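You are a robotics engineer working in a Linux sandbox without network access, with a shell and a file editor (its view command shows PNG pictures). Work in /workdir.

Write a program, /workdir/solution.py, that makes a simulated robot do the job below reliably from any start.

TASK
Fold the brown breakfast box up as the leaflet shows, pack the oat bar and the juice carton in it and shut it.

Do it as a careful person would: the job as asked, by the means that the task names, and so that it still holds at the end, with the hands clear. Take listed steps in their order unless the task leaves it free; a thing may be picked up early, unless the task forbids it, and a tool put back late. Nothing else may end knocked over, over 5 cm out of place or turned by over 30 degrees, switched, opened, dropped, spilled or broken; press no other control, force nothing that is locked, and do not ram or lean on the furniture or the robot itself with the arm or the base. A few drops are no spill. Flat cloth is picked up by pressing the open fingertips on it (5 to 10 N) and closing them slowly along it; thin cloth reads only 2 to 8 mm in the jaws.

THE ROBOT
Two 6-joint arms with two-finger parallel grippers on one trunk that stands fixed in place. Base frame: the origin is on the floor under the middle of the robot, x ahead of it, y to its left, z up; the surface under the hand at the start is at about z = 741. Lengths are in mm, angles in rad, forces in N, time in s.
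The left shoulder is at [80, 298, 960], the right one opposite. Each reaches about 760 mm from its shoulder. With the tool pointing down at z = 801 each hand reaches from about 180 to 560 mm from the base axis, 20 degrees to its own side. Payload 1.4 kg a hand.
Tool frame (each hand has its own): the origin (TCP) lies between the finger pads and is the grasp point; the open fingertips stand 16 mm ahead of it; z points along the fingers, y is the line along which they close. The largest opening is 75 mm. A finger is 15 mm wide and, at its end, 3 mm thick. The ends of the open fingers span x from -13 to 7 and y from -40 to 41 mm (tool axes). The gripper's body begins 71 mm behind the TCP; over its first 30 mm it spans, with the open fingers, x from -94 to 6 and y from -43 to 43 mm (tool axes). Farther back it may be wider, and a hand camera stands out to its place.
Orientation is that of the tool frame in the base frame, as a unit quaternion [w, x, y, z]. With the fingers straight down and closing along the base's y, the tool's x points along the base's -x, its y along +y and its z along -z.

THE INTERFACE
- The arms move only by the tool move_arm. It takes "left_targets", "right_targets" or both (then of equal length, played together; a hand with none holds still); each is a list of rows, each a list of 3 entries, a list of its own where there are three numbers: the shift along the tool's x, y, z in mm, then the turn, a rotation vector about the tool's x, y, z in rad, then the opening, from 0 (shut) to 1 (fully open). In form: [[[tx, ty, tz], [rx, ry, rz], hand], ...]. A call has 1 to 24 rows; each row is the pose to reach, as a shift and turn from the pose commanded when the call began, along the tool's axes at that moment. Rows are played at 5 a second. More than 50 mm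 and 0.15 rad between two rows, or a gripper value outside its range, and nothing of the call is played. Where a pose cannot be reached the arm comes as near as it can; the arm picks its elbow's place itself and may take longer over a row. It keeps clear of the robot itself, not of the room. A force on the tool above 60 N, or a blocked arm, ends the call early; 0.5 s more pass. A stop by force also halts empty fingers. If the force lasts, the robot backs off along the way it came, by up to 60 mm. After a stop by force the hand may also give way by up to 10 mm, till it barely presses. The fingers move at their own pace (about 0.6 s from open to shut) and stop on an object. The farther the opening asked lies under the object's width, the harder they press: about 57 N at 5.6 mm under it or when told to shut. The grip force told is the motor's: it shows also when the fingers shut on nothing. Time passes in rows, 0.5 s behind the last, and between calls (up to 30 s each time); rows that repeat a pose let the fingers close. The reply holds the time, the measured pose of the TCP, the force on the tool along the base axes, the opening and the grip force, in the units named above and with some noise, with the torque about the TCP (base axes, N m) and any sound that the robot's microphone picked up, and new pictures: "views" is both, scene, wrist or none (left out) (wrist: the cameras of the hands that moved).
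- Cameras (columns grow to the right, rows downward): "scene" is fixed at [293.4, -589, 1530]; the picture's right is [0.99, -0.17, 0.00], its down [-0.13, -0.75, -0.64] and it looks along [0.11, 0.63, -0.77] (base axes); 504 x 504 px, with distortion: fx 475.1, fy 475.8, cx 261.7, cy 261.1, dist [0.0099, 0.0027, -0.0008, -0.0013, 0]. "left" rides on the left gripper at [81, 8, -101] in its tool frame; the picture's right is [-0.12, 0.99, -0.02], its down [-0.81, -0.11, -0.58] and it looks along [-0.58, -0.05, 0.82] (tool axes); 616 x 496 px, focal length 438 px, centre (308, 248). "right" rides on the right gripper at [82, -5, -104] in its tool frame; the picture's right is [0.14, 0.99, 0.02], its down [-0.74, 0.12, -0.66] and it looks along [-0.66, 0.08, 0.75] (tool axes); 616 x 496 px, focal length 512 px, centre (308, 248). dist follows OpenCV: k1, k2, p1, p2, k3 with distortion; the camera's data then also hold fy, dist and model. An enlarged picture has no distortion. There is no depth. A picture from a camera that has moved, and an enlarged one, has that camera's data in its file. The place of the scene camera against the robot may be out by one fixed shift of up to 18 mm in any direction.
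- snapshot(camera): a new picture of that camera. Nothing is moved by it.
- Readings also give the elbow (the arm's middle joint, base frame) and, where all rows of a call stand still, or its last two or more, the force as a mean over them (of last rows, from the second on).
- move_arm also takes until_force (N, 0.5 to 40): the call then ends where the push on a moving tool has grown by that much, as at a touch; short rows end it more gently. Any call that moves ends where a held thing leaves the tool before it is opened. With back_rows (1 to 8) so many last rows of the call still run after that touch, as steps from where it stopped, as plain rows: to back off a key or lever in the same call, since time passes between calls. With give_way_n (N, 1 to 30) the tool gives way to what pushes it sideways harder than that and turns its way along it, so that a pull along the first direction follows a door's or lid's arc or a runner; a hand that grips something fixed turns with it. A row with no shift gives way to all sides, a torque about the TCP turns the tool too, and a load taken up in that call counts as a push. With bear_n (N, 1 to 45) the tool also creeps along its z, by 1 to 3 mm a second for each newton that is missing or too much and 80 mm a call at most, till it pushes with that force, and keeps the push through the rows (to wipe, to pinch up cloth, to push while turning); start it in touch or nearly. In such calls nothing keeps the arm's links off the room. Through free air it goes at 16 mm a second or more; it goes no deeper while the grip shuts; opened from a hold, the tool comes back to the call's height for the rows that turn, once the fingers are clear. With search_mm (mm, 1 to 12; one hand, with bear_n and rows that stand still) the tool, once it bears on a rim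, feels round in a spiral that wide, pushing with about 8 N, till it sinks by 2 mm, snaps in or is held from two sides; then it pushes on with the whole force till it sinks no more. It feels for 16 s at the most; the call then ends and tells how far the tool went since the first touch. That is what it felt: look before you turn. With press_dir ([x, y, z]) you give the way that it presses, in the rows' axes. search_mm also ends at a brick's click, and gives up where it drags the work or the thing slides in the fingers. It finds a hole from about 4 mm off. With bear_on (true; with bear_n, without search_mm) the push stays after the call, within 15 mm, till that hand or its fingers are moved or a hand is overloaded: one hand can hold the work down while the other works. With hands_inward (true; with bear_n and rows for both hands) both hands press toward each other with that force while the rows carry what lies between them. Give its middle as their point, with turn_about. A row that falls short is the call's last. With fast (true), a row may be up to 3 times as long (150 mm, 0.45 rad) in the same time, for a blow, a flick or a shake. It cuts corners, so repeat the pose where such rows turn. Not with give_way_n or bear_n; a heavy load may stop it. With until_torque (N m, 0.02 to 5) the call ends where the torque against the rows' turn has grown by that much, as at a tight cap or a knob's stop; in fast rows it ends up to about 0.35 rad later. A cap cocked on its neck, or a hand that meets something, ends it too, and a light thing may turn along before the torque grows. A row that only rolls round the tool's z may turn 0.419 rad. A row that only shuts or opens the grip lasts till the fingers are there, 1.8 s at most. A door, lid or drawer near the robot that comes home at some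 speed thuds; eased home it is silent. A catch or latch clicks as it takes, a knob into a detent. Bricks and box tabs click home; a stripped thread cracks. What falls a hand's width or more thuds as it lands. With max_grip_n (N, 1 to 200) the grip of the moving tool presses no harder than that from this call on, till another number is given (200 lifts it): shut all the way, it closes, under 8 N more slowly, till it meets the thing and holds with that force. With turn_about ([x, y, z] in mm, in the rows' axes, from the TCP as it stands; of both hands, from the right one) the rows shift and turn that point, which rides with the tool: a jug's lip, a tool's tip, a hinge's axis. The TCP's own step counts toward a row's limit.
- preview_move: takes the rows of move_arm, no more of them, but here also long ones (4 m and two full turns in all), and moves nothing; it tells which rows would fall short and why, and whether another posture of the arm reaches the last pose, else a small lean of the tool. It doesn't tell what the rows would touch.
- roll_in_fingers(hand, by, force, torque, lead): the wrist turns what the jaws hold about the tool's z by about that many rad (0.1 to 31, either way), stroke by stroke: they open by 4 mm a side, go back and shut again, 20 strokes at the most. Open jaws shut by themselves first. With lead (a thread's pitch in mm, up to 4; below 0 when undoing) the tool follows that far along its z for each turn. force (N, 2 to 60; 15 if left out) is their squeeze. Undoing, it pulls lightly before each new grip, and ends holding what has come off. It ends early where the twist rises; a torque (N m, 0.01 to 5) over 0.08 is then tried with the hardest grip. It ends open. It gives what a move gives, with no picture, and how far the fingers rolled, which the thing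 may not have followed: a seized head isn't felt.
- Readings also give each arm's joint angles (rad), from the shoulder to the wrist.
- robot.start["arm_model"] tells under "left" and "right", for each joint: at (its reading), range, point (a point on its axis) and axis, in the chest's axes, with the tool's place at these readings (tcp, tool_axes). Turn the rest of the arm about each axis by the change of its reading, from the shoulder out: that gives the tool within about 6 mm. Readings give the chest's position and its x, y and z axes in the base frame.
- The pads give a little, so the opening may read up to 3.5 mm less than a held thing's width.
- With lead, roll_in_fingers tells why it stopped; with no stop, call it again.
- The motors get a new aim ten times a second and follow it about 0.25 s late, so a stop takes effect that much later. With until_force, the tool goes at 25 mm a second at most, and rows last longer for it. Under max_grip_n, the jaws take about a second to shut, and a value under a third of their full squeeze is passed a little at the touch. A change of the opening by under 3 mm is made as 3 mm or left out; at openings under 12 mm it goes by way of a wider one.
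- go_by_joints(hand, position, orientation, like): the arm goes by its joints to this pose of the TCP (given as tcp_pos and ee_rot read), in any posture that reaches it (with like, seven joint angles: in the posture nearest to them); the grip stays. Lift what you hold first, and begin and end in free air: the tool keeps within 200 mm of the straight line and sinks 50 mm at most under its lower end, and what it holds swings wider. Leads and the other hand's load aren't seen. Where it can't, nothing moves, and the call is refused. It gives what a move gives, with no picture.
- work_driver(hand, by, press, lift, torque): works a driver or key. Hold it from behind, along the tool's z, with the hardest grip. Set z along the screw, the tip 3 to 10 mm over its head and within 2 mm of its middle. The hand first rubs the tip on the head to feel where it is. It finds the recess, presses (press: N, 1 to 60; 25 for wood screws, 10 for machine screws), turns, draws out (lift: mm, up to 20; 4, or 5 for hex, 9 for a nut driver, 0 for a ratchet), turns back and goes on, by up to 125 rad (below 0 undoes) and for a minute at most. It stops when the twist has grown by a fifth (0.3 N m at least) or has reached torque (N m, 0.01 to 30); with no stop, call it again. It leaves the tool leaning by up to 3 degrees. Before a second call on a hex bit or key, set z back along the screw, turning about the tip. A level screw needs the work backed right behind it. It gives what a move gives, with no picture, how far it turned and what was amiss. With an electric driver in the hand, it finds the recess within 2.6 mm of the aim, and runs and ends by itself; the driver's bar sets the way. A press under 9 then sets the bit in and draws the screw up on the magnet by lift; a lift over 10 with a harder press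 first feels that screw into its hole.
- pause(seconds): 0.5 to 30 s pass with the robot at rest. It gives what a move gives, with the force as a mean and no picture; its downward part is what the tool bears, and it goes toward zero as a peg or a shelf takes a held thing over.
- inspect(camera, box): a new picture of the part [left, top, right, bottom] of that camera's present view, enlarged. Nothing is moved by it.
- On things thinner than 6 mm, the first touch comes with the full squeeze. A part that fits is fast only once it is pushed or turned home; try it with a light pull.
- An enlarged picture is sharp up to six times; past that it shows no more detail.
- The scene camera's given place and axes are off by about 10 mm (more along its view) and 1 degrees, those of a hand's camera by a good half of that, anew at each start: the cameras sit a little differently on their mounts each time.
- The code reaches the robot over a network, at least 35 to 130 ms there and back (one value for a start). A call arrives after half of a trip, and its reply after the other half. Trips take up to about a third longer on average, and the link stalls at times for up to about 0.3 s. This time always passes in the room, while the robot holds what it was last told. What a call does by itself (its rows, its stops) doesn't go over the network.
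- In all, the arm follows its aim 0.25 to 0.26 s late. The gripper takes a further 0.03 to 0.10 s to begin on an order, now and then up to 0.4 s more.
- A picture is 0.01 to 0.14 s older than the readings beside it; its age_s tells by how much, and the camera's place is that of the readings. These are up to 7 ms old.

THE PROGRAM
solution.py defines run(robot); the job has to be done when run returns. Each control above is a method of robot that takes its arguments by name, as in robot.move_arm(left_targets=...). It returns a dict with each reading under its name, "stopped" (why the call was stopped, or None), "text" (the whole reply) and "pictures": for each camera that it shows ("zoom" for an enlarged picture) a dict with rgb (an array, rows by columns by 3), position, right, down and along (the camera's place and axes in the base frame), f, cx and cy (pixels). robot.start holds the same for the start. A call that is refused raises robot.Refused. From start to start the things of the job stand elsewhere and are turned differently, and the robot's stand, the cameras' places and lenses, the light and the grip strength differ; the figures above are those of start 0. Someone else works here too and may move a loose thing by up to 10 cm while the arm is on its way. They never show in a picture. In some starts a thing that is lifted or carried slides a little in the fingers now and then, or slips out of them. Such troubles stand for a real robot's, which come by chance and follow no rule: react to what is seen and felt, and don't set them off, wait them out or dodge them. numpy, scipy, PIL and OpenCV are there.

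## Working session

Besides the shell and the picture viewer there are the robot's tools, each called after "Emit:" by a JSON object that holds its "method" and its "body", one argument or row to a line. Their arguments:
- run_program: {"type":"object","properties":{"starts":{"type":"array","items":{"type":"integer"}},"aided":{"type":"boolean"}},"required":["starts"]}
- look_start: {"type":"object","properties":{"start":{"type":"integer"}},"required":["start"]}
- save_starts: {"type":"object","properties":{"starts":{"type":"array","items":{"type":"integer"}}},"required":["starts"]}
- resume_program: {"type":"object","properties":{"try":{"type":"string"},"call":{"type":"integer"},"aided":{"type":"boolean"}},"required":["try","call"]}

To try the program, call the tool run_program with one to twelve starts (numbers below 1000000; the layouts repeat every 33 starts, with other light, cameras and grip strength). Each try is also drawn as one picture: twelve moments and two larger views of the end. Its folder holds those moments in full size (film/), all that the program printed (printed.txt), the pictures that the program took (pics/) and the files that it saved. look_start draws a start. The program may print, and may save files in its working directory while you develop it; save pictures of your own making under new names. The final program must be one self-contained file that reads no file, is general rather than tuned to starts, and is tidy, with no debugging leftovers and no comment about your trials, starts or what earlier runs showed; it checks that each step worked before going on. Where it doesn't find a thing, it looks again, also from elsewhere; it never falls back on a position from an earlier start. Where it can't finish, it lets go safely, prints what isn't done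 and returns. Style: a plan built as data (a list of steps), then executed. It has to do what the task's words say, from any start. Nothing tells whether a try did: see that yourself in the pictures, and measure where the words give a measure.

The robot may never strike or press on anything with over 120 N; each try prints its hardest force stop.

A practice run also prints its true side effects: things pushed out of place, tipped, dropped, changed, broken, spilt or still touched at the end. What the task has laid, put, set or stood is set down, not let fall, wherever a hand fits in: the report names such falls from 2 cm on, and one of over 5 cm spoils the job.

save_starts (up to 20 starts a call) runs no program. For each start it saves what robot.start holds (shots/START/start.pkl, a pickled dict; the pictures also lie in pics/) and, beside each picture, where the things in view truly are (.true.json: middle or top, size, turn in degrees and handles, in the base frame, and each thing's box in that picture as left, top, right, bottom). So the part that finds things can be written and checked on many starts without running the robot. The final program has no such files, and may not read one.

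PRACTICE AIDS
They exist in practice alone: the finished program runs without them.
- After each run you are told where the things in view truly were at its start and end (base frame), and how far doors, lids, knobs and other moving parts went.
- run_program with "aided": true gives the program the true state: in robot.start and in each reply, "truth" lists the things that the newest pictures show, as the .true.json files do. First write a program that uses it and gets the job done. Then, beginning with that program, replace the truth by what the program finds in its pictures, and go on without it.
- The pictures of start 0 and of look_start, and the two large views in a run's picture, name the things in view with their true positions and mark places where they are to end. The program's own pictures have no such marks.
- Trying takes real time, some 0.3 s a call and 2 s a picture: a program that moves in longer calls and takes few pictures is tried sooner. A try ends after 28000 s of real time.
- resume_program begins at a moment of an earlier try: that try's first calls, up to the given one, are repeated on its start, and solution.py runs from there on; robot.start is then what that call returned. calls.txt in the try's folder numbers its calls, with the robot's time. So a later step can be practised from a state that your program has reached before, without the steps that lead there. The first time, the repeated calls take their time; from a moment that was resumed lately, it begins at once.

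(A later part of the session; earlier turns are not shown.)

Emit:
{"method": "resume_program", "body": {
  "try": "163_start76",
  "call": 247,
  "aided": true
}}

```text
start 76: the program ran to its end; ended at 595 s after 20 calls; force stops 0; side effects: togo back is still touched; togo left dust is still touched; togo left back ear is still touched; picture: runs/164_start76/film.png
truly, at the start (base frame, mm): brown breakfast box middle [376.0, -82.0, 734.0], turned -31.0 degrees; oat bar middle [482.0, 293.0, 741.0], turned -29.0 degrees; brown breakfast box inside top [378.0, -78.0, 736.0], turned -31.0 degrees; juice carton middle [363.0, -406.0, 747.0], turned -59.0 degrees; brown breakfast box left back ear middle [311.0, 73.0, 734.0], turned to 0.0 degrees (shut 90.0, open 0.0); brown breakfast box left outer wall middle [253.0, -9.0, 734.0], turned to -0.0 degrees (shut 90.0, open 0.0); brown breakfast box left wall top middle [221.0, 11.0, 734.0], turned to -0.0 degrees (shut 90.0, open 0.0); brown breakfast box back wall middle [428.0, 5.0, 734.0], turned to -0.0 degrees (shut 90.0, open 0.0); brown breakfast box left lid wing middle [373.0, 154.0, 734.0], turned to 0.0 degrees (shut 90.0, open 0.0); brown breakfast box left inner wall middle [189.0, 30.0, 734.0], turned to -0.0 degrees (shut 90.0, open 0.0); brown breakfast box lid middle [479.0, 91.0, 734.0], turned to 0.0 degrees (shut 90.0, open 0.0); brown breakfast box left front ear middle [209.0, -98.0, 734.0], turned to -0.0 degrees (shut 90.0, open 0.0); brown breakfast box front wall middle [325.0, -168.0, 734.0], turned to 0.0 degrees (shut 90.0, open 0.0); brown breakfast box tuck flap middle [528.0, 173.0, 734.0], turned to -0.0 degrees (shut 90.0, open 0.0); brown breakfast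 box right back ear middle [543.0, -65.0, 734.0], turned to 0.0 degrees (shut 90.0, open 0.0); brown breakfast box right lid wing middle [585.0, 29.0, 734.0], turned to 0.0 degrees (shut 90.0, open 0.0)
truly, at the end (base frame, mm): brown breakfast box middle [475.0, -1.0, 738.0], turned -83.0 degrees; oat bar middle [581.0, 343.0, 741.0], turned 5.0 degrees; brown breakfast box inside top [479.0, 0.0, 740.0], turned -83.0 degrees; juice carton middle [571.0, -326.0, 747.0], turned -92.0 degrees; brown breakfast box left back ear middle [528.0, 143.0, 766.0], turned to -1.8 degrees (shut 90.0, open 0.0); brown breakfast box left lid wing middle [536.0, 136.0, 868.0], turned to 0.2 degrees (shut 90.0, open 0.0); brown breakfast box left outer wall middle [458.0, 141.0, 734.0], turned to 2.1 degrees (shut 90.0, open 0.0); brown breakfast box back wall middle [544.0, 9.0, 773.0], turned to 85.5 degrees (shut 90.0, open 0.0); brown breakfast box left wall top middle [453.0, 179.0, 734.0], turned to 1.1 degrees (shut 90.0, open 0.0); brown breakfast box lid middle [551.0, 14.0, 872.0], turned to -0.2 degrees (shut 90.0, open 0.0); brown breakfast box right front ear middle [409.0, -138.0, 777.0], turned to -35.4 degrees (shut 90.0, open 0.0); brown breakfast box left inner wall middle [448.0, 216.0, 735.0], turned to 1.2 degrees (shut 90.0, open 0.0); brown breakfast box left front ear middle [376.0, 119.0, 767.0], turned to -35.5 degrees (shut 90.0, open 0.0); brown breakfast box right lid wing middle [567.0, -108.0, 878.0], turned to 0.0 degrees (shut 90.0, open 0.0); brown breakfast box front wall middle [410.0, -8.0, 773.0], turned to 90.5 degrees (shut 90.0, open 0.0); brown breakfast box right back ear middle [536.0, -116.0, 778.0], turned to 50.8 degrees (shut 90.0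, open 0.0)
truly, parts that move: brown breakfast box left back ear turns from 90 (shut) to 0 (open) degrees: 0 at the start, -2.7 to 0 on the way, -1.8 at the end; brown breakfast box left outer wall turns from 90 (shut) to 0 (open) degrees: -0 at the start, -1.1 to 2.1 on the way, 2.1 at the end; brown breakfast box left wall top turns from 90 (shut) to 0 (open) degrees: -0 at the start, -0 to 5.4 on the way, 1.1 at the end; brown breakfast box back wall turns from 90 (shut) to 0 (open) degrees: -0 at the start, -0 to 96.8 on the way, 85.5 at the end; brown breakfast box left lid wing turns from 90 (shut) to 0 (open) degrees: 0 at the start, 0 to 0.3 on the way, 0.2 at the end; brown breakfast box left inner wall turns from 90 (shut) to 0 (open) degrees: -0 at the start, -0 to 1.7 on the way, 1.2 at the end; brown breakfast box lid turns from 90 (shut) to 0 (open) degrees: 0 at the start, -0.2 to 0 on the way, -0.2 at the end; brown breakfast box left front ear turns from 90 (shut) to 0 (open) degrees: -0 at the start, -71.3 to 1.3 on the way, -35.5 at the end
Could not fold the right back ear in (attempt 1): the ear does not stay folded.
TROUBLE 267 could not fold the right back ear in ['carry_out:47']
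```

```bash
cd /workdir && w/tl 20 | cut -c1-150
```

```text
164_start76 247:10 
== 247: 10 fold the right back ear in
248 l [-91 68 57] e[1.1 3.5 1.2] f[-1.1 -0.3 -4. ] w2.3
251 r [148 82 20] e[-7.6 -4.8 2.7] f[2.3 0.4 1.9] w0.0
 s 253 ERR [-0.9 -2.6 -2.4] -0.2 t2
 bw=86.9 lid=-0.2 rbe=21.0 rw=0.0 box at [0.9 2.6 2.4] 0.2
255 r [73 42 23] e[-2.8 -18.6 -12.8] f[0.5 3.5 0.7] w0.0
 s 257 ERR [2. -9.9 -1.4] -2.1 t2 rbe=22(119)
 bw=86.4 lid=-0.2 rbe=118.8 box at [-2.4 9.8 1.4] 2.1
259 r [73 42 23] e[-1. -15.1 -12.1] f[1.1 3.2 3. ] w0.0
260 r [73 42 23] e[-0.6 -14.6 -11.9] f[1.8 3. 4.9] w0.0
261 r [73 42 23] e[-0.8 -12.3 -10.5] f[2.2 3.1 5.9] w0.0
263 r [177 37 89] e[1.1 5.1 5.1] f[-0.5 -0.2 -0.8] w0.0
 # 267 0.87/712 moved [-5.3 10.1 3.3] 2.0 ERR [-0.2 -0.5 0.9] -0.1 t2 bw=85(86) rbe=51(51)
RETRY 267 the ear does not stay folded ['fold_ear:50']
```

View /workdir/w/m.png

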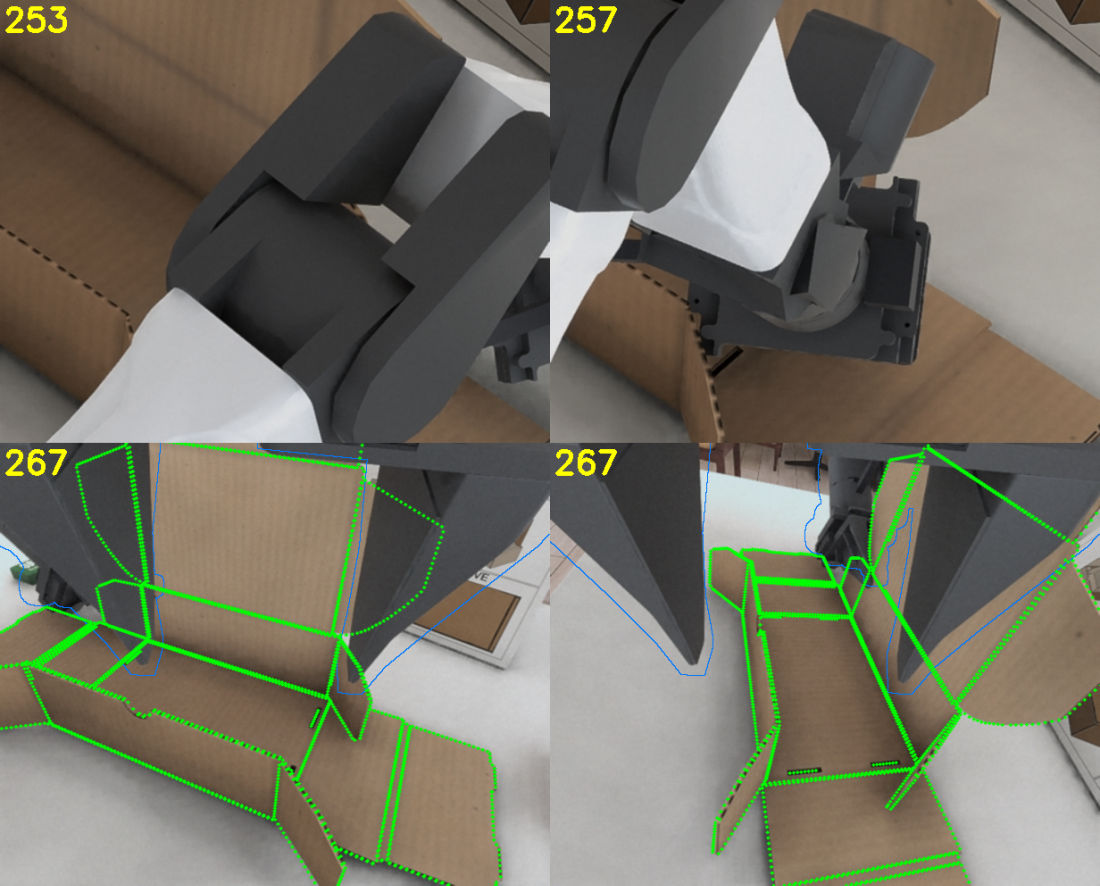

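```bash
cd /workdir && wc -l src/*.py && cat src/i_sides.py
```

```text
   120 src/a_geom.py
    94 src/b_box.py
   371 src/c_arm.py
   365 src/d_see.py
   109 src/e_items.py
   179 src/f_job.py
   298 src/g_prepare.py
   170 src/h_walls.py
   172 src/i_sides.py
    83 src/j_pack.py
   180 src/k_lid.py
    63 src/z_plan.py
  2204 total


# ------------------------------------------------------------------- the ears and side walls

ENDS = {1: "back", -1: "front"}
# For the right hand, with the ear at 0, 45, 100 and 145 degrees: camera's side, way of the lean, lean.
EAR_AIMS = {1: [(-115, -14, 54), (-115, -8, 49), (-135, -35, 47), (-148, -67, 42)],
            -1: [(-150, -75, 22), (-135, -37, 42), (-130, -20, 42), (-130, -10, 42)]}


def side_parts(side):
    return [f"{NAMES[side]} {part}" for part in ("outer wall", "wall top", "inner wall", "front ear", "back ear")]


def side_wall_angles(job, side):
    """How far a side wall stands up, and how far its inner part is rolled over."""
    outer, top, inner = (job.box.angles[name] for name in side_parts(side)[:3])
    return outer, top + inner


def fold_ear(job, side, end):
    """Sweeps an ear far into the box with the shut fingers, so that it springs back to about square."""
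    def at(angle, out=41, up=20):
        point = apply(swung(ear, angles[wall], angle), (side * (105 + out), end * (66.5 + up), -2.5))
        way = [np.interp(angle, (0, 45, 100, 145), column) for column in zip(*EAR_AIMS[end])]
        return shift(*point) @ mirrored(side, aim(*way))

    wall, ear, angles = f"{ENDS[end]} wall", f"{NAMES[side]} {ENDS[end]} ear", job.box.angles
    arm, start = job.arms[side], angles[ear]
    if start > 79:
        return
    lean_back_wall(job, 86)  # keeps its ear off the floor and the lid's wing clear of the side wall
    if end > 0:
        approach, pressing = [at(start, 100, 70), at(start - 20, 95, 30), at(start - 35, 45)], At(force=1.5 * Y)
    else:
        approach, pressing = [at(start - 35, 55, 100), at(start - 35, 55)], At()
    job.reach(side, approach[0], 0)
    job.go(side, *approach)
    job.go(side, *map(at, np.linspace(start - 10, 147, 9)), pressing, speed=70, dwell=2)
    for _ in range(3):
        if end * job.miss(side)[1] < -8:
            arm.insist(.5)
            job.go(side, pressing, dwell=2)
    job.rig.call("pause", seconds=10)
    arm.relax()
    job.go(side, *map(at, np.linspace(130, 55, 5)), shift(45 * side, 0, 65) @ at(55), speed=80)
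    angles[ear] = 81
    job.look(side, (80 * side, 0, 30), {ear: 12, "front wall": 7, "back wall": 2})
    if angles[ear] < 55:
        raise Trouble("the ear does not stay folded")


def side_wall_finger(side, x, y, z, lean, back, opening, force=(0, 0, 0)):
    """A waypoint for the finger that faces the middle of the box, given as for the right hand."""
    at = one_finger((x, y, z), ry(lean) @ rx(back) @ aim(-90), -X, opening)
    return At(mirrored(side, at.pose), opening, np.multiply(force, (side, 1, 1)))


def rolling(side, inner, down=0, clear=0):
    """A waypoint with one fingertip on the inner wall, and the other by the middle of the upright outer wall."""
    top = min(.85 * inner, 88)
    x, y, z = apply(swung("right inner wall", 90, top, inner - top), (min(210 + inner / 4, 231), 15, -1.5))
    across = 109.5 + np.interp(inner, (70, 90, 120), (11, 8, 0)) - x
    up = max(z - 42 + max(inner - 105, 0) / 4, 0)
    lean = np.degrees(np.arctan2(up, across))
    return side_wall_finger(side, x + clear, y, z, lean, 38, min(np.hypot(across, up), FULL), (-min(down / 2, 1.2), 0, -down))


def raise_side_wall(job, side):
    """Scoops a side wall off the table and stands it up. Leaves the open fingers astride its top."""
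    def under(x, z, lean):
        return side_wall_finger(side, x, 0, z, lean, 25, 0)

    def raising(outer, inner, opening=0):
        fold = swung("right inner wall", outer, inner / 2, inner / 2)
        point = apply(fold, (170 + .8 * opening if limp else 224, 15, -1.5))
        return side_wall_finger(side, *point, 56, 38, opening, outer / 55 * fold[:3, 2])

    start, bend = side_wall_angles(job, side)
    limp = bend > 10  # a bent top passes no push on
    holding_down = At(tilted(side, -1) @ job.held(), force=-6 * Z)
    if start > 38:
        job.reach(side, rolling(side, 50, clear=125).pose, FULL)
        job.together({-side: [holding_down], side: [rolling(side, 50, clear=20)]}, speed=50)
    else:
        job.rig.clicks = 0  # the wall's two tabs may click home at any moment from here on
        job.reach(side, under(275, 60, 45).pose, 0)
        job.together({-side: [tilted(side, 7) @ job.held()], side: [At(), under(268, 10, 52)]})
        job.go(side, under(232, 10, 52), speed=60)
        job.together({-side: [holding_down], side: [under(225, 30, 55)]}, speed=60)
        job.go(side, *map(raising, (20, 40, 60, 78, 90), (35, 30, 20, 12, 15)), speed=80)
        if side * job.miss(side)[0] > 16:
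            job.go(side, raising(60, 0).pose, raising(25, 0).pose, speed=80)
            raise Trouble("the side wall does not come up")
        job.go(side, *[raising(90, 15 + .3 * opening, opening) for opening in (0, 9, 18, 27, 36, 44, 52, 60, 68)], speed=60)


def roll_side_wall(job, side):
    """Rolls the inner part of a side wall over the ears and draws it in between the fingers."""
    arm, parts = job.arms[side], side_parts(side)
    for clear in (0, 7, 14):  # the outer fingertip may catch on the wall's top
        job.go(side, *[rolling(side, inner, inner / 30, clear) for inner in (50, 50, 70, 90)],
               rolling(side, 105, 3.5), speed=45, dwell=1)
        if job.miss(side)[2] < -10:
            raise Trouble("the side wall has slipped off the finger")
        if arm.off_goal() < 14:
            break
    job.box.angles.update(zip(parts, (45, 30, 0)))
    job.go(side, *[rolling(side, *stage) for stage in ((120, 3.5), (135, 3), (147, 2.4))], speed=40, dwell=1)
    if arm.off_goal() > 20:
        raise Trouble("the inner wall does not roll in")
    for squeezed in (97, 99, 100, 100):  # the tabs scrape over the floor for the last centimetre
        job.go(side, *[side_wall_finger(side, x, 15, z, 0, 38, 110 - x, (0, 0, -2))
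                       for x, z in ((78, 26), (82, 18), (82, 17), (88, 17), (92, 17), (squeezed, 17))], speed=25, dwell=3)
        if arm.width < 14.5:
            break
    else:
        raise Trouble("the inner wall does not come home")
    job.box.angles.update({**dict.fromkeys(parts, 90), "front wall": 88.5})
    lean_back_wall(job, 88)


def astride(side, z, opening, down=0):
    """A waypoint with the fingers on both sides of a side wall and the palm, which bears the push, on its top."""
    return At(mirrored(side, shift(104.5, 24, z) @ rx(46) @ aim(-90)), opening, -down * Z, .065 * down * X)


def seat_tabs(job, side):
    """Presses the wall's top down with the palm while the fingers guide the tabs to their slots."""
    at = partial(astride, side)
    job.go(side, At(opening=20), at(32, 20), at(21, 20), at(21, 20, 8), speed=25)
    for opening, push in ((7.5, 14), (6.5, 16), (8, 18), (5.5, 20), (7, 24), (8.5, 24), (6, 28), (7.5, 32)):
        job.go(side, at(21, opening, push - 4), *[at(21, opening, push)] * 10)
        job.go(side, at(21, 14, push), dwell=6)
        if job.rig.clicks >= 2:
            job.go(side, at(21, 14, max(push, 19)), dwell=4)
            break
    job.go(side, at(21, None), at(21, 24), At(), at(110, 24), speed=80)
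    job.look(side, (60 * side, 0, 30))
    if job.rig.clicks < 2:
        raise Trouble("the tabs did not click")


def close_side_wall(job, side):
    outer, bend = side_wall_angles(job, side)
    if outer < 20:
        for end in ENDS:  # the wall catches under an ear that stands out
            fold_ear(job, side, end)
    if outer < 80 or bend < 160:
        raise_side_wall(job, side)
        roll_side_wall(job, side)
    else:
        job.reach(side, astride(side, 110, 50).pose, 50)
        job.go(side, astride(side, 32, 50), speed=60)
    seat_tabs(job, side)


def hold_side_wall(job, side, x, y, angle):
    """Takes the box over by a finished side wall and sets it at a place."""
    grip = shift(105 * side, -5, 35) @ rx(39) @ aim(-90)
    if job.holder != side:
        job.reach(side, grip @ shift(z=-70), 30)
        job.go(side, grip)
        job.pinch(side)
        if job.holder:
            job.let_go(-side, 30, 90)
        job.holder, job.anchor = side, job.arms[side].goal
    job.rest(-side)
    job.box.pose = job.stand_at(x, y, angle)
    job.anchor = job.box.pose @ grip
    job.reseat()
    job.look(-side, (-70 * side, 0, 30), {"back wall": 2})
```

```bash
cd /workdir && cat src/g_prepare.py; cat w/t26.py
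```

```text
# ------------------------------------------------------------------------------ getting ready

# For the right hand: where its camera stands and which way it looks.
SURVEY = [(350, -220, -85), (250, -350, -10), (230, -150, 15), (300, -300, 80)]
# For the right hand: the offset of the point looked at, swing, way of the lean, lean, distance.
TOUR = [(90, 0, 90, 35, 40, 290), (90, 0, 60, 70, 20, 340), (90, 0, 90, 0, 50, 290), (0, 0, 80, 0, 30, 320),
        (0, -110, 60, -70, 50, 280), (60, 0, 90, -70, 50, 280), (0, -60, 0, -30, 10, 330), (60, 0, -90, -70, 20, 300),
        (60, 0, -90, 0, 0, 320), (90, 0, -90, 0, 40, 290), (0, -110, -90, 35, 50, 280), (0, -110, -30, 70, 50, 330),
        (0, 40, -90, 70, 55, 280)]

# For the right hand: where a thing may wait, the best place first.
ASIDE = [(585, -335), (500, -370), (400, -370), (520, -440), (400, -480)]
GENTLE = 3.6  # the least grip on the things to pack


def survey(job, side):
    views = []
    for x, y, way in SURVEY:
        job.fly(side, shift(x + 80 * cos(way), side * (y + 80 * sin(way)), 975) @ aim(180 + side * way, 180, 3), FULL)
        views.append(job.view(side))
    job.rest(side)
    return views


def learn_the_place(job):
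    """Finds the flat blank and the two things, and calibrates both arms on the blank."""
    for side in sorted(NAMES, key=lambda side: side * job.arms[side].goal[1, 3]):
        job.rest(side)
    views = {side: survey(job, side) for side in NAMES}
    for side, camera in job.cameras.items():
        camera.learn_white(views[side])
    rough, _ = find_flat(views[1] + views[-1], shift(380, 0, 740), 280, range(-180, 180, 4))
    calibration = Calibration(list(job.cameras.values()), rough)
    middle = apply(rough, (0, 40, 0))
    for side, camera in job.cameras.items():
        for dx, dy, *way in TOUR:
            point = np.clip(middle[0], 370, 410) + dx, side * (np.clip(side * middle[1] - 60, -150, 30) + dy), 740
            if job.face(side, np.array(point), *way):
                views[side].append(job.view(side))
                calibration.add(views[side][-1])
        job.rest(side)
        camera.arm.learn_lag(views[side])
    if min(map(calibration.agreeing, job.cameras.values())) < 7:
        raise Trouble("the views of the blank do not agree")
    job.box, job.level = Box(calibration.place), calibration.place[2, 3]
    job.near, job.far = apply(job.box.pose, RIM_POINT)[:, 0].min() + 10, max(farthest(job.box.pose) + 8, 630)
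    for arm in job.arms.values():
        arm.goal = arm.base @ arm.tool(arm.true_joints(arm.wanted)) @ TIP
    for view in views[1] + views[-1]:
        view.pose = view.camera.pose(view)
    for item in job.items.values():
        guess_item(job, item, views[1] + views[-1])


def farthest(pose):
    return apply(pose, RIM_POINT)[:, 0].max()


def guess_item(job, item, views):
    """Takes the place that the most views agree on."""
    spots = [spot for view in views if (spot := item.spot(view, job.level))]
    if spots:
        def backing(spot):
            return sum(merit * max(0, 1 - norm(place - spot[1]) / 70) for merit, place, _ in spots)
        item.pose = shift(*max(spots, key=backing)[1])
    return bool(spots)


def side_of(job, item):
    return 1 if item.pose[1, 3] < job.box.pose[1, 3] else -1


def find_item(job, item):
    """Measures a thing from close by, and looks round for it if it is not there."""
    for _ in range(4):
        error = np.inf
        if item.pose is not None:
            side = side_of(job, item)
            views = [job.view(side) for swing in (55, -55) if job.face(side, item.pose[:3, 3], swing, distance=290)]
            error = item.measure(views, job.level)
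        if error < 2.5:
            return
        if np.isinf(error):
            for side in job.free_sides():
                job.rest(side)
            guess_item(job, item, [view for side in job.free_sides() for view in survey(job, side)])
    raise Trouble(f"the {item.name} is not to be found")


def grip_pose(item, flip, lean, slant=0):
    """The fingertips' pose in a thing's own frame, for a shallow grip across its middle."""
    orientation = rz(flip) @ rx(slant) @ aim(0, 0, lean)
    height = max(6.5 + item.size[1] / 2 * abs(sin(slant)), item.size[2] - 15) + .1 * lean
    along = orientation[:3, 2]
    return shift(*(0, 0, item.size[2] / 2) + along * (height - item.size[2] / 2) / along[2]) @ orientation


def take(job, item, grip):
    """Grips a thing. Gives up, with the hand above it, if it has been moved meanwhile."""
    side, before = side_of(job, item), item.pose
    arm, opening = job.arms[side], min(item.size[1] + 24, FULL)
    job.fly(side, before @ grip @ shift(z=-45), opening)
    if not item.seen_at(before, job.view(side), 9):
        return False
    job.go(side, grip, frame=before, speed=50)
    job.rig.settle(arm)
    clasp(job, side, abs(grip[:3, 1]) @ item.size)
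    if not holds(job, side, item):
        job.let_go(side, opening, 45)
        return False
    return True


def clasp(job, side, width):
    """Closes the jaws on a soft thing till they just hold it.

    The jaws make no stroke under 3 mm, and one that starts from a light touch can crush a carton, whatever their limit.
    So each stroke starts from clear of the thing, and ends 1 mm narrower than the last.
    """
    arm = job.arms[side]
    job.go(side, At(opening=width + 4), dwell=3, max_grip_n=GENTLE)
    for _ in range(16):
        if arm.squeeze > GENTLE:
            return
        for opening in arm.width + np.array([6, 2, -.1]):
            job.go(side, At(opening=min(opening, FULL)), dwell=1, max_grip_n=200)


def holds(job, side, item):
    arm = job.arms[side]
    return -8 < arm.width - item.size[1] < 14 and arm.squeeze > GENTLE / 3


def place_aside(job, side):
    """The best place beside the blank that it does not sweep over on its way to lying square."""
    places = [job.stand_at(x, y * side, job.bearing(side, (x, y * side))) for x, y in ASIDE]
    if job.box.angles["back wall"] > 45:
        return places[0]
    card = np.vstack([apply(stage, RIM_POINT) for stage in squaring(job, np.linspace(0, 1, 12))])
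    return max(places, key=lambda place: min((abs(apply(inv(place), card)[:, :2]) - (60, 26)).max(1).min(), 15))


def is_aside(job, item):
    place = place_aside(job, side_of(job, item))
    return apart(place, item.pose)[0] < 25 and abs(wrap(heading(item.pose) - heading(place), 180)) < 25


def way_aside(job, item, side):
    """A grip, and the places and height by which it takes a thing aside or, failing that, nearer to hand.

    A thing that can only be gripped askew is not lifted, but slid.
    """
    arm, options = job.arms[side], []
    router = Router(arm, job.arms[-side], job.blocks()[1:2], FULL)
    for flip, lean, slant in itertools.product((0, 180), (-22, -10, 5, 15, 22, 28, 35), (0, 7, -7, 14, -14, 21, -21)):
        grip, handy = grip_pose(item, flip, lean, slant), job.stand_at(440, -300 * side, 180 - flip)
        distance, angle = apart(item.pose, handy)
        goals = [(40, blend(item.pose, handy, 1 / max(1, distance / 110, angle / 60)))]
        goals += [(0, place_aside(job, side) @ rz(-flip))] * (abs(slant) < 10)
        for cost, goal in goals:
            places = [blend(item.pose, goal, share) for share in np.linspace(0, 1, 6)]
            postures = [arm.solve(place @ grip @ shift(z=-back)) for place in places for back in (0, 50)]
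            if all(q is not None and q[2] > .45 for q in postures):
                room = router.gaps(np.array(postures)).min()
                cost += 2 * abs(slant) + abs(lean - 12) / 3 + max(0, 20 - room)
                options += [(cost, grip, places, 18 * (abs(slant) < 10))] * bool(room > 0)
    if not options:
        raise Trouble(f"the {item.name} is out of reach")
    return min(options, key=lambda option: option[0])[1:]


def put_aside(job, name):
    """Moves a thing, just above the table, to where it is out of the way and easy to take."""
    item = job.items[name]
    for _ in range(7):
        find_item(job, item)
        side = side_of(job, item)
        if is_aside(job, item):
            return
        grip, places, lift = way_aside(job, item, side)
        if take(job, item, grip):
            carried = [At(place @ shift(z=lift) @ grip, force=(0, 0, item.weight * bool(lift))) for place in places]
            job.go(side, carried[0], *carried, frame=BASE, speed=80, laden=True)
            job.go(side, places[-1] @ grip, frame=BASE, speed=30)
            job.let_go(side, FULL, 50)
            item.pose = places[-1]
    raise Trouble(f"the {name} is still in the way")


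# Where a fingertip can move the blank: x, y, the way that it pushes, and how far off that way it can push.
TOP_SEATS = [(x, y, 0, 120) for y, row in ((-95, (-70, 0, 70)), (0, (-215, -140, 140, 215)), (100, (-70, 0, 70)),
                                           (205, (-120, 0, 120)), (290, (0,))) for x in row]
RIM_SEATS = [(side * x, y, 90 + side * (way - 90), spread) for side in NAMES for x, y, way, spread in (
    (70, -139, 90, 18), (171, -105, 180, 18), (171, -72, 135, 58), (232, -65, 92, 18), (254, 0, 180, 18),
    (232, 65, -92, 18), (171, 72, -135, 58), (137, 157, 137, 18), (161, 215, 180, 18), (96, 264, -145, 50),
    (50, 332, -90, 18))]


def look_at_blank(job):
    views = [job.view(side) for side in NAMES
             if job.face(side, apply(job.box.pose, (0, 40, 0)) - (0, 100 * side, 0), distance=320)]
    rough, _ = find_flat(views, job.box.pose, 140, range(-40, 41, 4))
    job.adopt(Fit(Box(job.stand_at(*rough[:2, 3], heading(rough))), views, (8, 8, .01, .01, .01, 3), idle=.5))


def squaring(job, shares):
    """Poses of the blank on its way to lying square before the robot, clear of the leaflet's stand."""
    stages = [blend(job.box.pose, job.stand_at(min(job.far - 330, 325), 10, -91), share) for share in shares]
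    limit = max(job.far, farthest(job.box.pose))
    return [shift(min(0, limit - farthest(stage))) @ stage for stage in stages]


def lies_square(job, leeway):
    distance, angle = apart(*squaring(job, (0, 1)))
    return distance < 10 * leeway and angle < 2.5 * leeway


def square_blank(job):
    """Slides the blank till it lies before the robot with its lid pointing away.

    Two fingertips press on top of it. Where they slip on the card, they push on its rim instead.
    """
    def travelled(start, end):
        return (apply(end, RIM_POINT) - apply(start, RIM_POINT)).ravel()

    look_at_blank(job)
    on_top, overshoot = True, 1.1
    for attempt in range(12):
        if lies_square(job, 1 + attempt / 5):
            return
        distance, angle = apart(*squaring(job, (0, 1)))
        stages = squaring(job, np.linspace(0, min(overshoot, 40 / max(angle, 1), 170 / distance), 6))
        paths = slide_paths(job, stages, on_top)
        job.rest(-1)
        for side, path in paths.items():
            job.fly(side, path[0], 0)
        job.box.pose = stages[4]
        job.together(paths, frame=BASE, speed=55)
        look_at_blank(job)
        meant, made = travelled(stages[0], stages[-1]), travelled(stages[0], job.box.pose)
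        followed = made @ meant / (meant @ meant)
        if followed < .4 and abs(meant).max() > 35:
            on_top, overshoot = not on_top, 1.1
        else:
            overshoot = 1 / np.clip(followed, .5, 1)
    raise Trouble("the blank does not slide into place")


def slide_paths(job, stages, on_top):
    """For both hands, waypoints that set a fingertip on or beside the blank, take it through the stages and leave it.

    Of the pairs of seats within reach, it takes the one that best overcomes the table's friction.
    """
    def wrench(point, force):
        (x, y, _), (fx, fy, _) = np.subtract(point, middle), force
        return fx, fy, (x * fy - y * fx) / radius

    def track(side, x, y, way, spread):
        def pose(stage, back=0, up=0):
            return shift(*apply(stage @ shift(x, y) @ rz(way), (-back, 0, height + up))) @ aim(yaw, bearing, lean)

        arm, points = job.arms[side], np.array([apply(stage, (x, y, 0)) for stage in stages])
        bearing, lean = job.bearing(side, points[2]), np.interp(norm(points - arm.shoulder, axis=1).max(), (380, 520), (0, 20))
        yaw = bearing + 65 * side
        if not on_top:  # fingers that lie along a slit of the rim wedge in it
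            yaw += np.clip(wrap(heading(stages[3]) + 90 - yaw, 180), -45, 45)
        poses = [pose(stages[0], run_up), *map(pose, stages)]
        postures = [arm.solve(each, SLACK) for each in poses]
        if any(q is None for q in postures) or points[:, 0].min() < job.near:
            return None
        if Router(arm, job.arms[-side], obstacles, 0).gaps(np.array(postures))[:, :-1].min() < 25:
            return None
        drags = unit(np.diff(np.vstack([2 * points[0] - points[1], points]), axis=0))
        inward = drags @ apply(rz(bearing), X)  # friction lifts a finger that is drawn in, and presses down one that is pushed out
        presses = np.full(len(drags), 7) if on_top else 1.7 + inward
        sliding = [At(each, force=pull * drag - press * Z) for each, drag, press in zip(poses[1:], drags, presses)]
        path = [pose(stages[0], run_up, 25), poses[0], At(poses[0], force=-presses[0] * Z), *sliding, sliding[-1],
                At(poses[-1], force=-presses[-1] * Z), pose(stages[-1], run_up), pose(stages[-1], run_up, 28)]
        strain = max(norm(point[:2] - (400, stage[1, 3] * .6 - 190 * side)) for point, stage in zip(points, stages))
        pushes = [wrench((x, y, 0), apply(rz(way + off), X)) for off in (-spread, 0, spread)]
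        return path, strain + 150 * (not on_top) * max(0, -inward.min()), pushes, arm.balls(np.array(postures), 0)

    def cost(pair):
        _, strains, pushes, (right, left) = zip(*pair)
        gap = (norm(right[:, :, None] - left[:, None], axis=-1) - BALLS[:, 4:5] - BALLS[:, 4]).min()
        lack = np.mean([nnls(np.vstack(pushes).T, need)[1] for need in needs])
        return sum(strains) + 100 * max(0, 55 - gap) + 2500 * lack

    seats, height, run_up, pull = (TOP_SEATS, 5, 0, 3.2) if on_top else (RIM_SEATS, 2, 18, 2)
    middle, radius, obstacles = np.array([0, 65, 0]), 150, job.blocks()[1:-len(PANELS)]
    steps = [inv(before) @ after for before, after in zip(stages[::2], stages[1::2])]
    needs = [unit(apply(step, middle) - middle + radius * rotvec(step)) for step in steps]
    pairs = list(itertools.product(*(filter(None, [track(side, *seat) for seat in seats]) for side in NAMES)))
    if not pairs:
        raise Trouble("the blank is out of reach")
    return {side: path for side, (path, *_) in zip(NAMES, min(pairs, key=cost))}
exec(open('/workdir/w/dev.py').read())
import inspect
src=open('src/g_prepare.py').read();src=src[src.index('def slide_paths'):]
src=src.replace("    pairs = list(","""    for side in NAMES:print(side,[(s[:2],round(t[1])) if (t:=track(side,*s)) else WHY[0] for s in seats])
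    pairs = list(""").replace("    return {side: path for side, (path","    print('cost',sorted(round(cost(p)) for p in pairs)[:4],np.round(needs,2))\n    return {side: path for side, (path")
src=src.replace("points[:, 0].min() < job.near:\n","points[:, 0].min() < job.near:\n            WHY[0]=f'{x},{y}:'+('near' if points[:, 0].min() < job.near else 'ik')\n").replace(".min() < 25:\n",".min() < 25:\n            WHY[0]=f'{x},{y}:gap'\n")
WHY=[0];exec(src)
job=restore('163_start100',291);print(job.box.pose[:3,3],heading(job.box.pose),job.near,job.far,squaring(job,[1])[0][:3,3])
for top in (0,1):slide_paths(job,squaring(job,np.linspace(0,1.1,6)),top)
```

```bash
cd /workdir && python w/t26.py; cat src/f_job.py
```

```text
[282.8  -4.7 744.4] -90.0284897072171 164.5577584661005 670.9260336628481 [325.   10.  744.4]
1 ['70,-139:near', '171,-105:gap', '171,-72:gap', '232,-65:gap', ((254, 0), 282), ((232, 65), 217), ((171, 72), 198), ((137, 157), 249), ((161, 215), 294), ((96, 264), 362), '50,332:ik', '-70,-139:near', '-171,-105:gap', '-171,-72:gap', '-232,-65:gap', '-254,0:gap', ((-232, 65), 534), ((-171, 72), 480), ((-137, 157), 467), '-161,215:ik', '-96,264:ik', '-50,332:ik']
-1 ['70,-139:near', '171,-105:gap', '171,-72:gap', '232,-65:gap', '254,0:gap', ((232, 65), 454), ((171, 72), 404), ((137, 157), 401), '161,215:ik', '96,264:ik', '50,332:ik', '-70,-139:near', '-171,-105:gap', '-171,-72:gap', '-232,-65:gap', ((-254, 0), 265), ((-232, 65), 198), ((-171, 72), 167), ((-137, 157), 222), ((-161, 215), 279), ((-96, 264), 340), '-50,332:ik']
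cost [365, 449, 464, 471] [[-0.3  0.9 -0.1]
 [-0.3  0.9 -0.1]
 [-0.3  0.9 -0.1]]
1 ['-70,-95:gap', '0,-95:gap', '70,-95:gap', '-215,0:gap', '-140,0:gap', ((140, 0), 127), ((215, 0), 120), ((-70, 100), 264), ((0, 100), 195), ((70, 100), 126), '-120,205:ik', ((0, 205), 233), ((120, 205), 150), '0,290:ik']
-1 ['-70,-95:gap', '0,-95:gap', '70,-95:gap', ((-215, 0), 119), ((-140, 0), 128), '140,0:gap', '215,0:gap', ((-70, 100), 123), ((0, 100), 193), ((70, 100), 262), ((-120, 205), 153), ((0, 205), 232), '120,205:ik', '0,290:ik']
cost [240, 243, 245, 246] [[-0.3  0.9 -0.1]
 [-0.3  0.9 -0.1]
 [-0.3  0.9 -0.1]]


# ----------------------------------------------------------------------------------- the job

ON_TABLE = (8, 8, 1, .3, .3, 2)  # how far a box that stands on the table may be off


class Job:
    """The robot, what it knows of the things, and the moves and looks that the steps are made of."""

    def __init__(self, robot):
        self.rig = Rig(robot)
        self.arms = self.rig.arms
        self.cameras = {side: Camera(arm, robot.start["pictures"][arm.name]) for side, arm in self.arms.items()}
        self.items = breakfast()
        self.box = None
        self.holder = None  # the side whose hand holds the box
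        self.anchor = None  # the pose in which that hand has the box standing on the table
        self.wary = True  # whether a step is begun anew on a mere doubt
        self.level = 755.  # the table is no higher than this, till it has been seen
        self.near, self.far = 300., 640.  # between these the table is known to be there, and free of the leaflet's stand

    def blocks(self):
        table = Block(shift(500, 0, self.level - 50), np.array([400, 900, 50]))
        stand = Block(shift(self.far + 20, 0, self.level) @ ry(20) @ shift(50, 0, 200), np.array([50, 450, 200]))
        things = [item.block() for item in self.items.values() if item.pose is not None]
        return [table, stand] + things + (self.box.blocks() if self.box else [])

    def stand_at(self, x, y, angle):
        return shift(x, y, self.level) @ rz(angle)

    def bearing(self, side, point):
        """The direction from a point to an arm's shoulder."""
        x, y = self.arms[side].shoulder[:2] - point[:2]
        return np.degrees(np.arctan2(y, x))

    def fly(self, side, pose, opening=None):
        self.rig.travel(self.arms[side], pose, self.blocks(), opening)

    def reach(self, side, pose, opening=None):
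        """Goes through free air to a pose in the box frame."""
        self.fly(side, self.box.pose @ pose, opening)

    def approach(self, side, pose, opening):
        """The same for a box that no hand holds. Makes sure that it has not been moved meanwhile."""
        self.reach(side, pose, opening)
        if self.wary and Cover([self.view(side)], self.level).shows_moved(self.box):
            raise Trouble("the box is no longer where it was")

    def rest(self, side):
        self.fly(side, shift(290, -390 * side, 950) @ aim(180), FULL)

    def go(self, side, *path, **options):
        """Goes straight through waypoints in the box frame."""
        self.together({side: path}, **options)

    def together(self, paths, frame=None, **options):
        frame = self.box.pose if frame is None else frame
        self.rig.move({self.arms[side]: path for side, path in paths.items()}, frame, **options)

    def miss(self, side):
        """Where a hand is, from its goal, along the box's axes."""
        arm = self.arms[side]
        return (arm.tip() - arm.goal)[:3, 3] @ self.box.pose[:3, :3]

    def pinch(self, *sides):
        """Shuts the fingers on card."""
        self.together({side: [At(opening=0)] for side in sides}, dwell=3, max_grip_n=200)
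        self.check_pinch(*sides)

    def check_pinch(self, *sides):
        for side in sides:
            if self.arms[side].width < 1.3:
                raise Trouble(f"the {NAMES[side]} hand does not hold the card")

    def let_go(self, side, opening=25, back=70):
        """Unloads a hand, opens it and draws it back along its fingers."""
        self.go(side, At(), At(opening=opening), dwell=2)
        if self.holder == side:
            self.holder = None
        self.go(side, self.arms[side].goal @ shift(z=-back), frame=BASE, speed=80, max_grip_n=200)

    def held(self):
        """The holding hand's pose in the box frame."""
        return inv(self.box.pose) @ self.anchor

    def keeping(self, push):
        """The waypoint in which the holding hand presses the box down, as if on the middle of its floor."""
        return At(self.held(), None, -push * Z, -.09 * push * self.holder * Y)

    def reseat(self):
        """Loosens the holding hand for a moment, so that a box that has slid in it stands flat again."""
        side, arm = self.holder, self.arms[self.holder]
        self.go(side, At(self.held(), force=-2 * Z), At(), At(), At(opening=arm.width + 13), speed=40, dwell=2)
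        self.rig.settle(arm)
        self.pinch(side)
        self.go(side, At(force=-2 * Z))

    def view(self, side):
        name = NAMES[side]
        picture = self.rig.call("snapshot", camera=name)["pictures"][name]
        return View(self.cameras[side], picture, self.arms[-side])

    def face(self, side, point, swing=0, lean_toward=0, lean=0, distance=300):
        """Aims a camera at a point, from as near to the given way as the arm can.

        The swing and the lean's direction count from the bearing of the shoulder.
        """
        arm, bearing = self.arms[side], self.bearing(side, point)
        router = Router(arm, self.arms[-side], self.blocks(), FULL)
        for ease, more in ((1, 0), (.85, 0), (.85, 10), (.6, 10), (.6, -15), (.4, 20), (0, 25), (0, 40)):
            orientation = aim(bearing + side * swing * ease, bearing + side * lean_toward * ease, lean + more)
            pose = self.cameras[side].tip_to_see(point, orientation, distance)
            q = arm.solve(pose)
            if q is not None and q[1] > -.4 and .45 < q[2] < 2.8 and router.gaps(q[None]).min() > 25:
                self.fly(side, pose, FULL)
                return True
        return False

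    def look(self, side, point, creases=None, loose=ON_TABLE, **ways):
        """Finds the box anew, aiming a camera at a point of it. `creases` tells how far each may be off."""
        return self.refit(self.views_of(side, point, **ways), creases, loose)

    def refit(self, views, creases=None, loose=ON_TABLE):
        """Fits the box as it is believed to be, and tries other angles for the creases that are in doubt."""
        def merit(fit):
            surprise = sum(abs(fit.box.angles[name] - self.box.angles[name]) / spread for name, spread in creases.items())
            sunk = max(0, self.level - 5 - min(block.pose[2, 3] for block in fit.box.blocks()))
            return cover.score(fit.box) + .15 * fit.agrees.sum() - .3 * (~fit.agrees).sum() - surprise - 20 * sunk

        creases, cover = creases or {}, Cover(views, self.level)
        fit = Fit(self.box, views, loose, creases)
        if fit.support() < .6:
            fit = max(fit, Fit(cover.search(self.box), views, loose, creases), key=merit)
        for name, spread in creases.items():
            if spread > 5 and (fit.support(name) < .8 or fit.doubt(name) > 3):
                starts = [Box(fit.box.pose, {**fit.box.angles, name: self.box.angles[name] + step * spread})
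                          for step in (-4.5, -3, -1.5, 1.5, 3, 4.5)]
                fit = max(fit, *(Fit(start, views, loose, creases) for start in starts), key=merit)
        return self.adopt(fit)

    def adopt(self, fit):
        if fit.support() < .5:
            raise Trouble("the box does not look as expected")
        self.box.pose = fit.box.pose
        self.box.angles.update(fit.box.angles)
        return fit

    def free_sides(self):
        return [side for side in NAMES if side != self.holder]

    def free_hands(self, keep=None):
        """Takes the hands, but for the one to keep, off whatever they touch."""
        for side, arm in self.arms.items():
            arm.halt()
            if side == keep and 1.3 < arm.width < 11:
                self.go(side, At(opening=0, force=-Z))
            elif self.box and arm.goal[2, 3] < self.level + 280:
                for back in (60, 25, 0):
                    with suppress(Trouble):
                        self.let_go(side, min(arm.width + 14, FULL), back)
                        break

    def recover(self, creases):
        """Gets ready to try a step again: frees the hands and sees how the box and some creases stand."""
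        self.free_hands(self.holder)
        for side in self.free_sides():
            self.rest(side)
        if self.holder:
            self.reseat()
        if self.box:
            middles = [block.pose[:3, 3] for name, block in zip(PANELS, Box(BASE, self.box.angles).blocks()) if name in creases]
            views = [view for side in self.free_sides()
                     for view in self.views_of(side, np.mean([(40 * side, 0, 40), *middles], 0))]
            self.refit(views, dict.fromkeys(creases, 15), (15, 15, 1, .5, .5, 5))

    def views_of(self, side, point, ways=((0, 0, 15), (55, 20, 15))):
        """Views of a point of the box from several ways."""
        return [self.view(side) for way in ways if self.face(side, apply(self.box.pose, point), *way)] or [self.view(side)]
```

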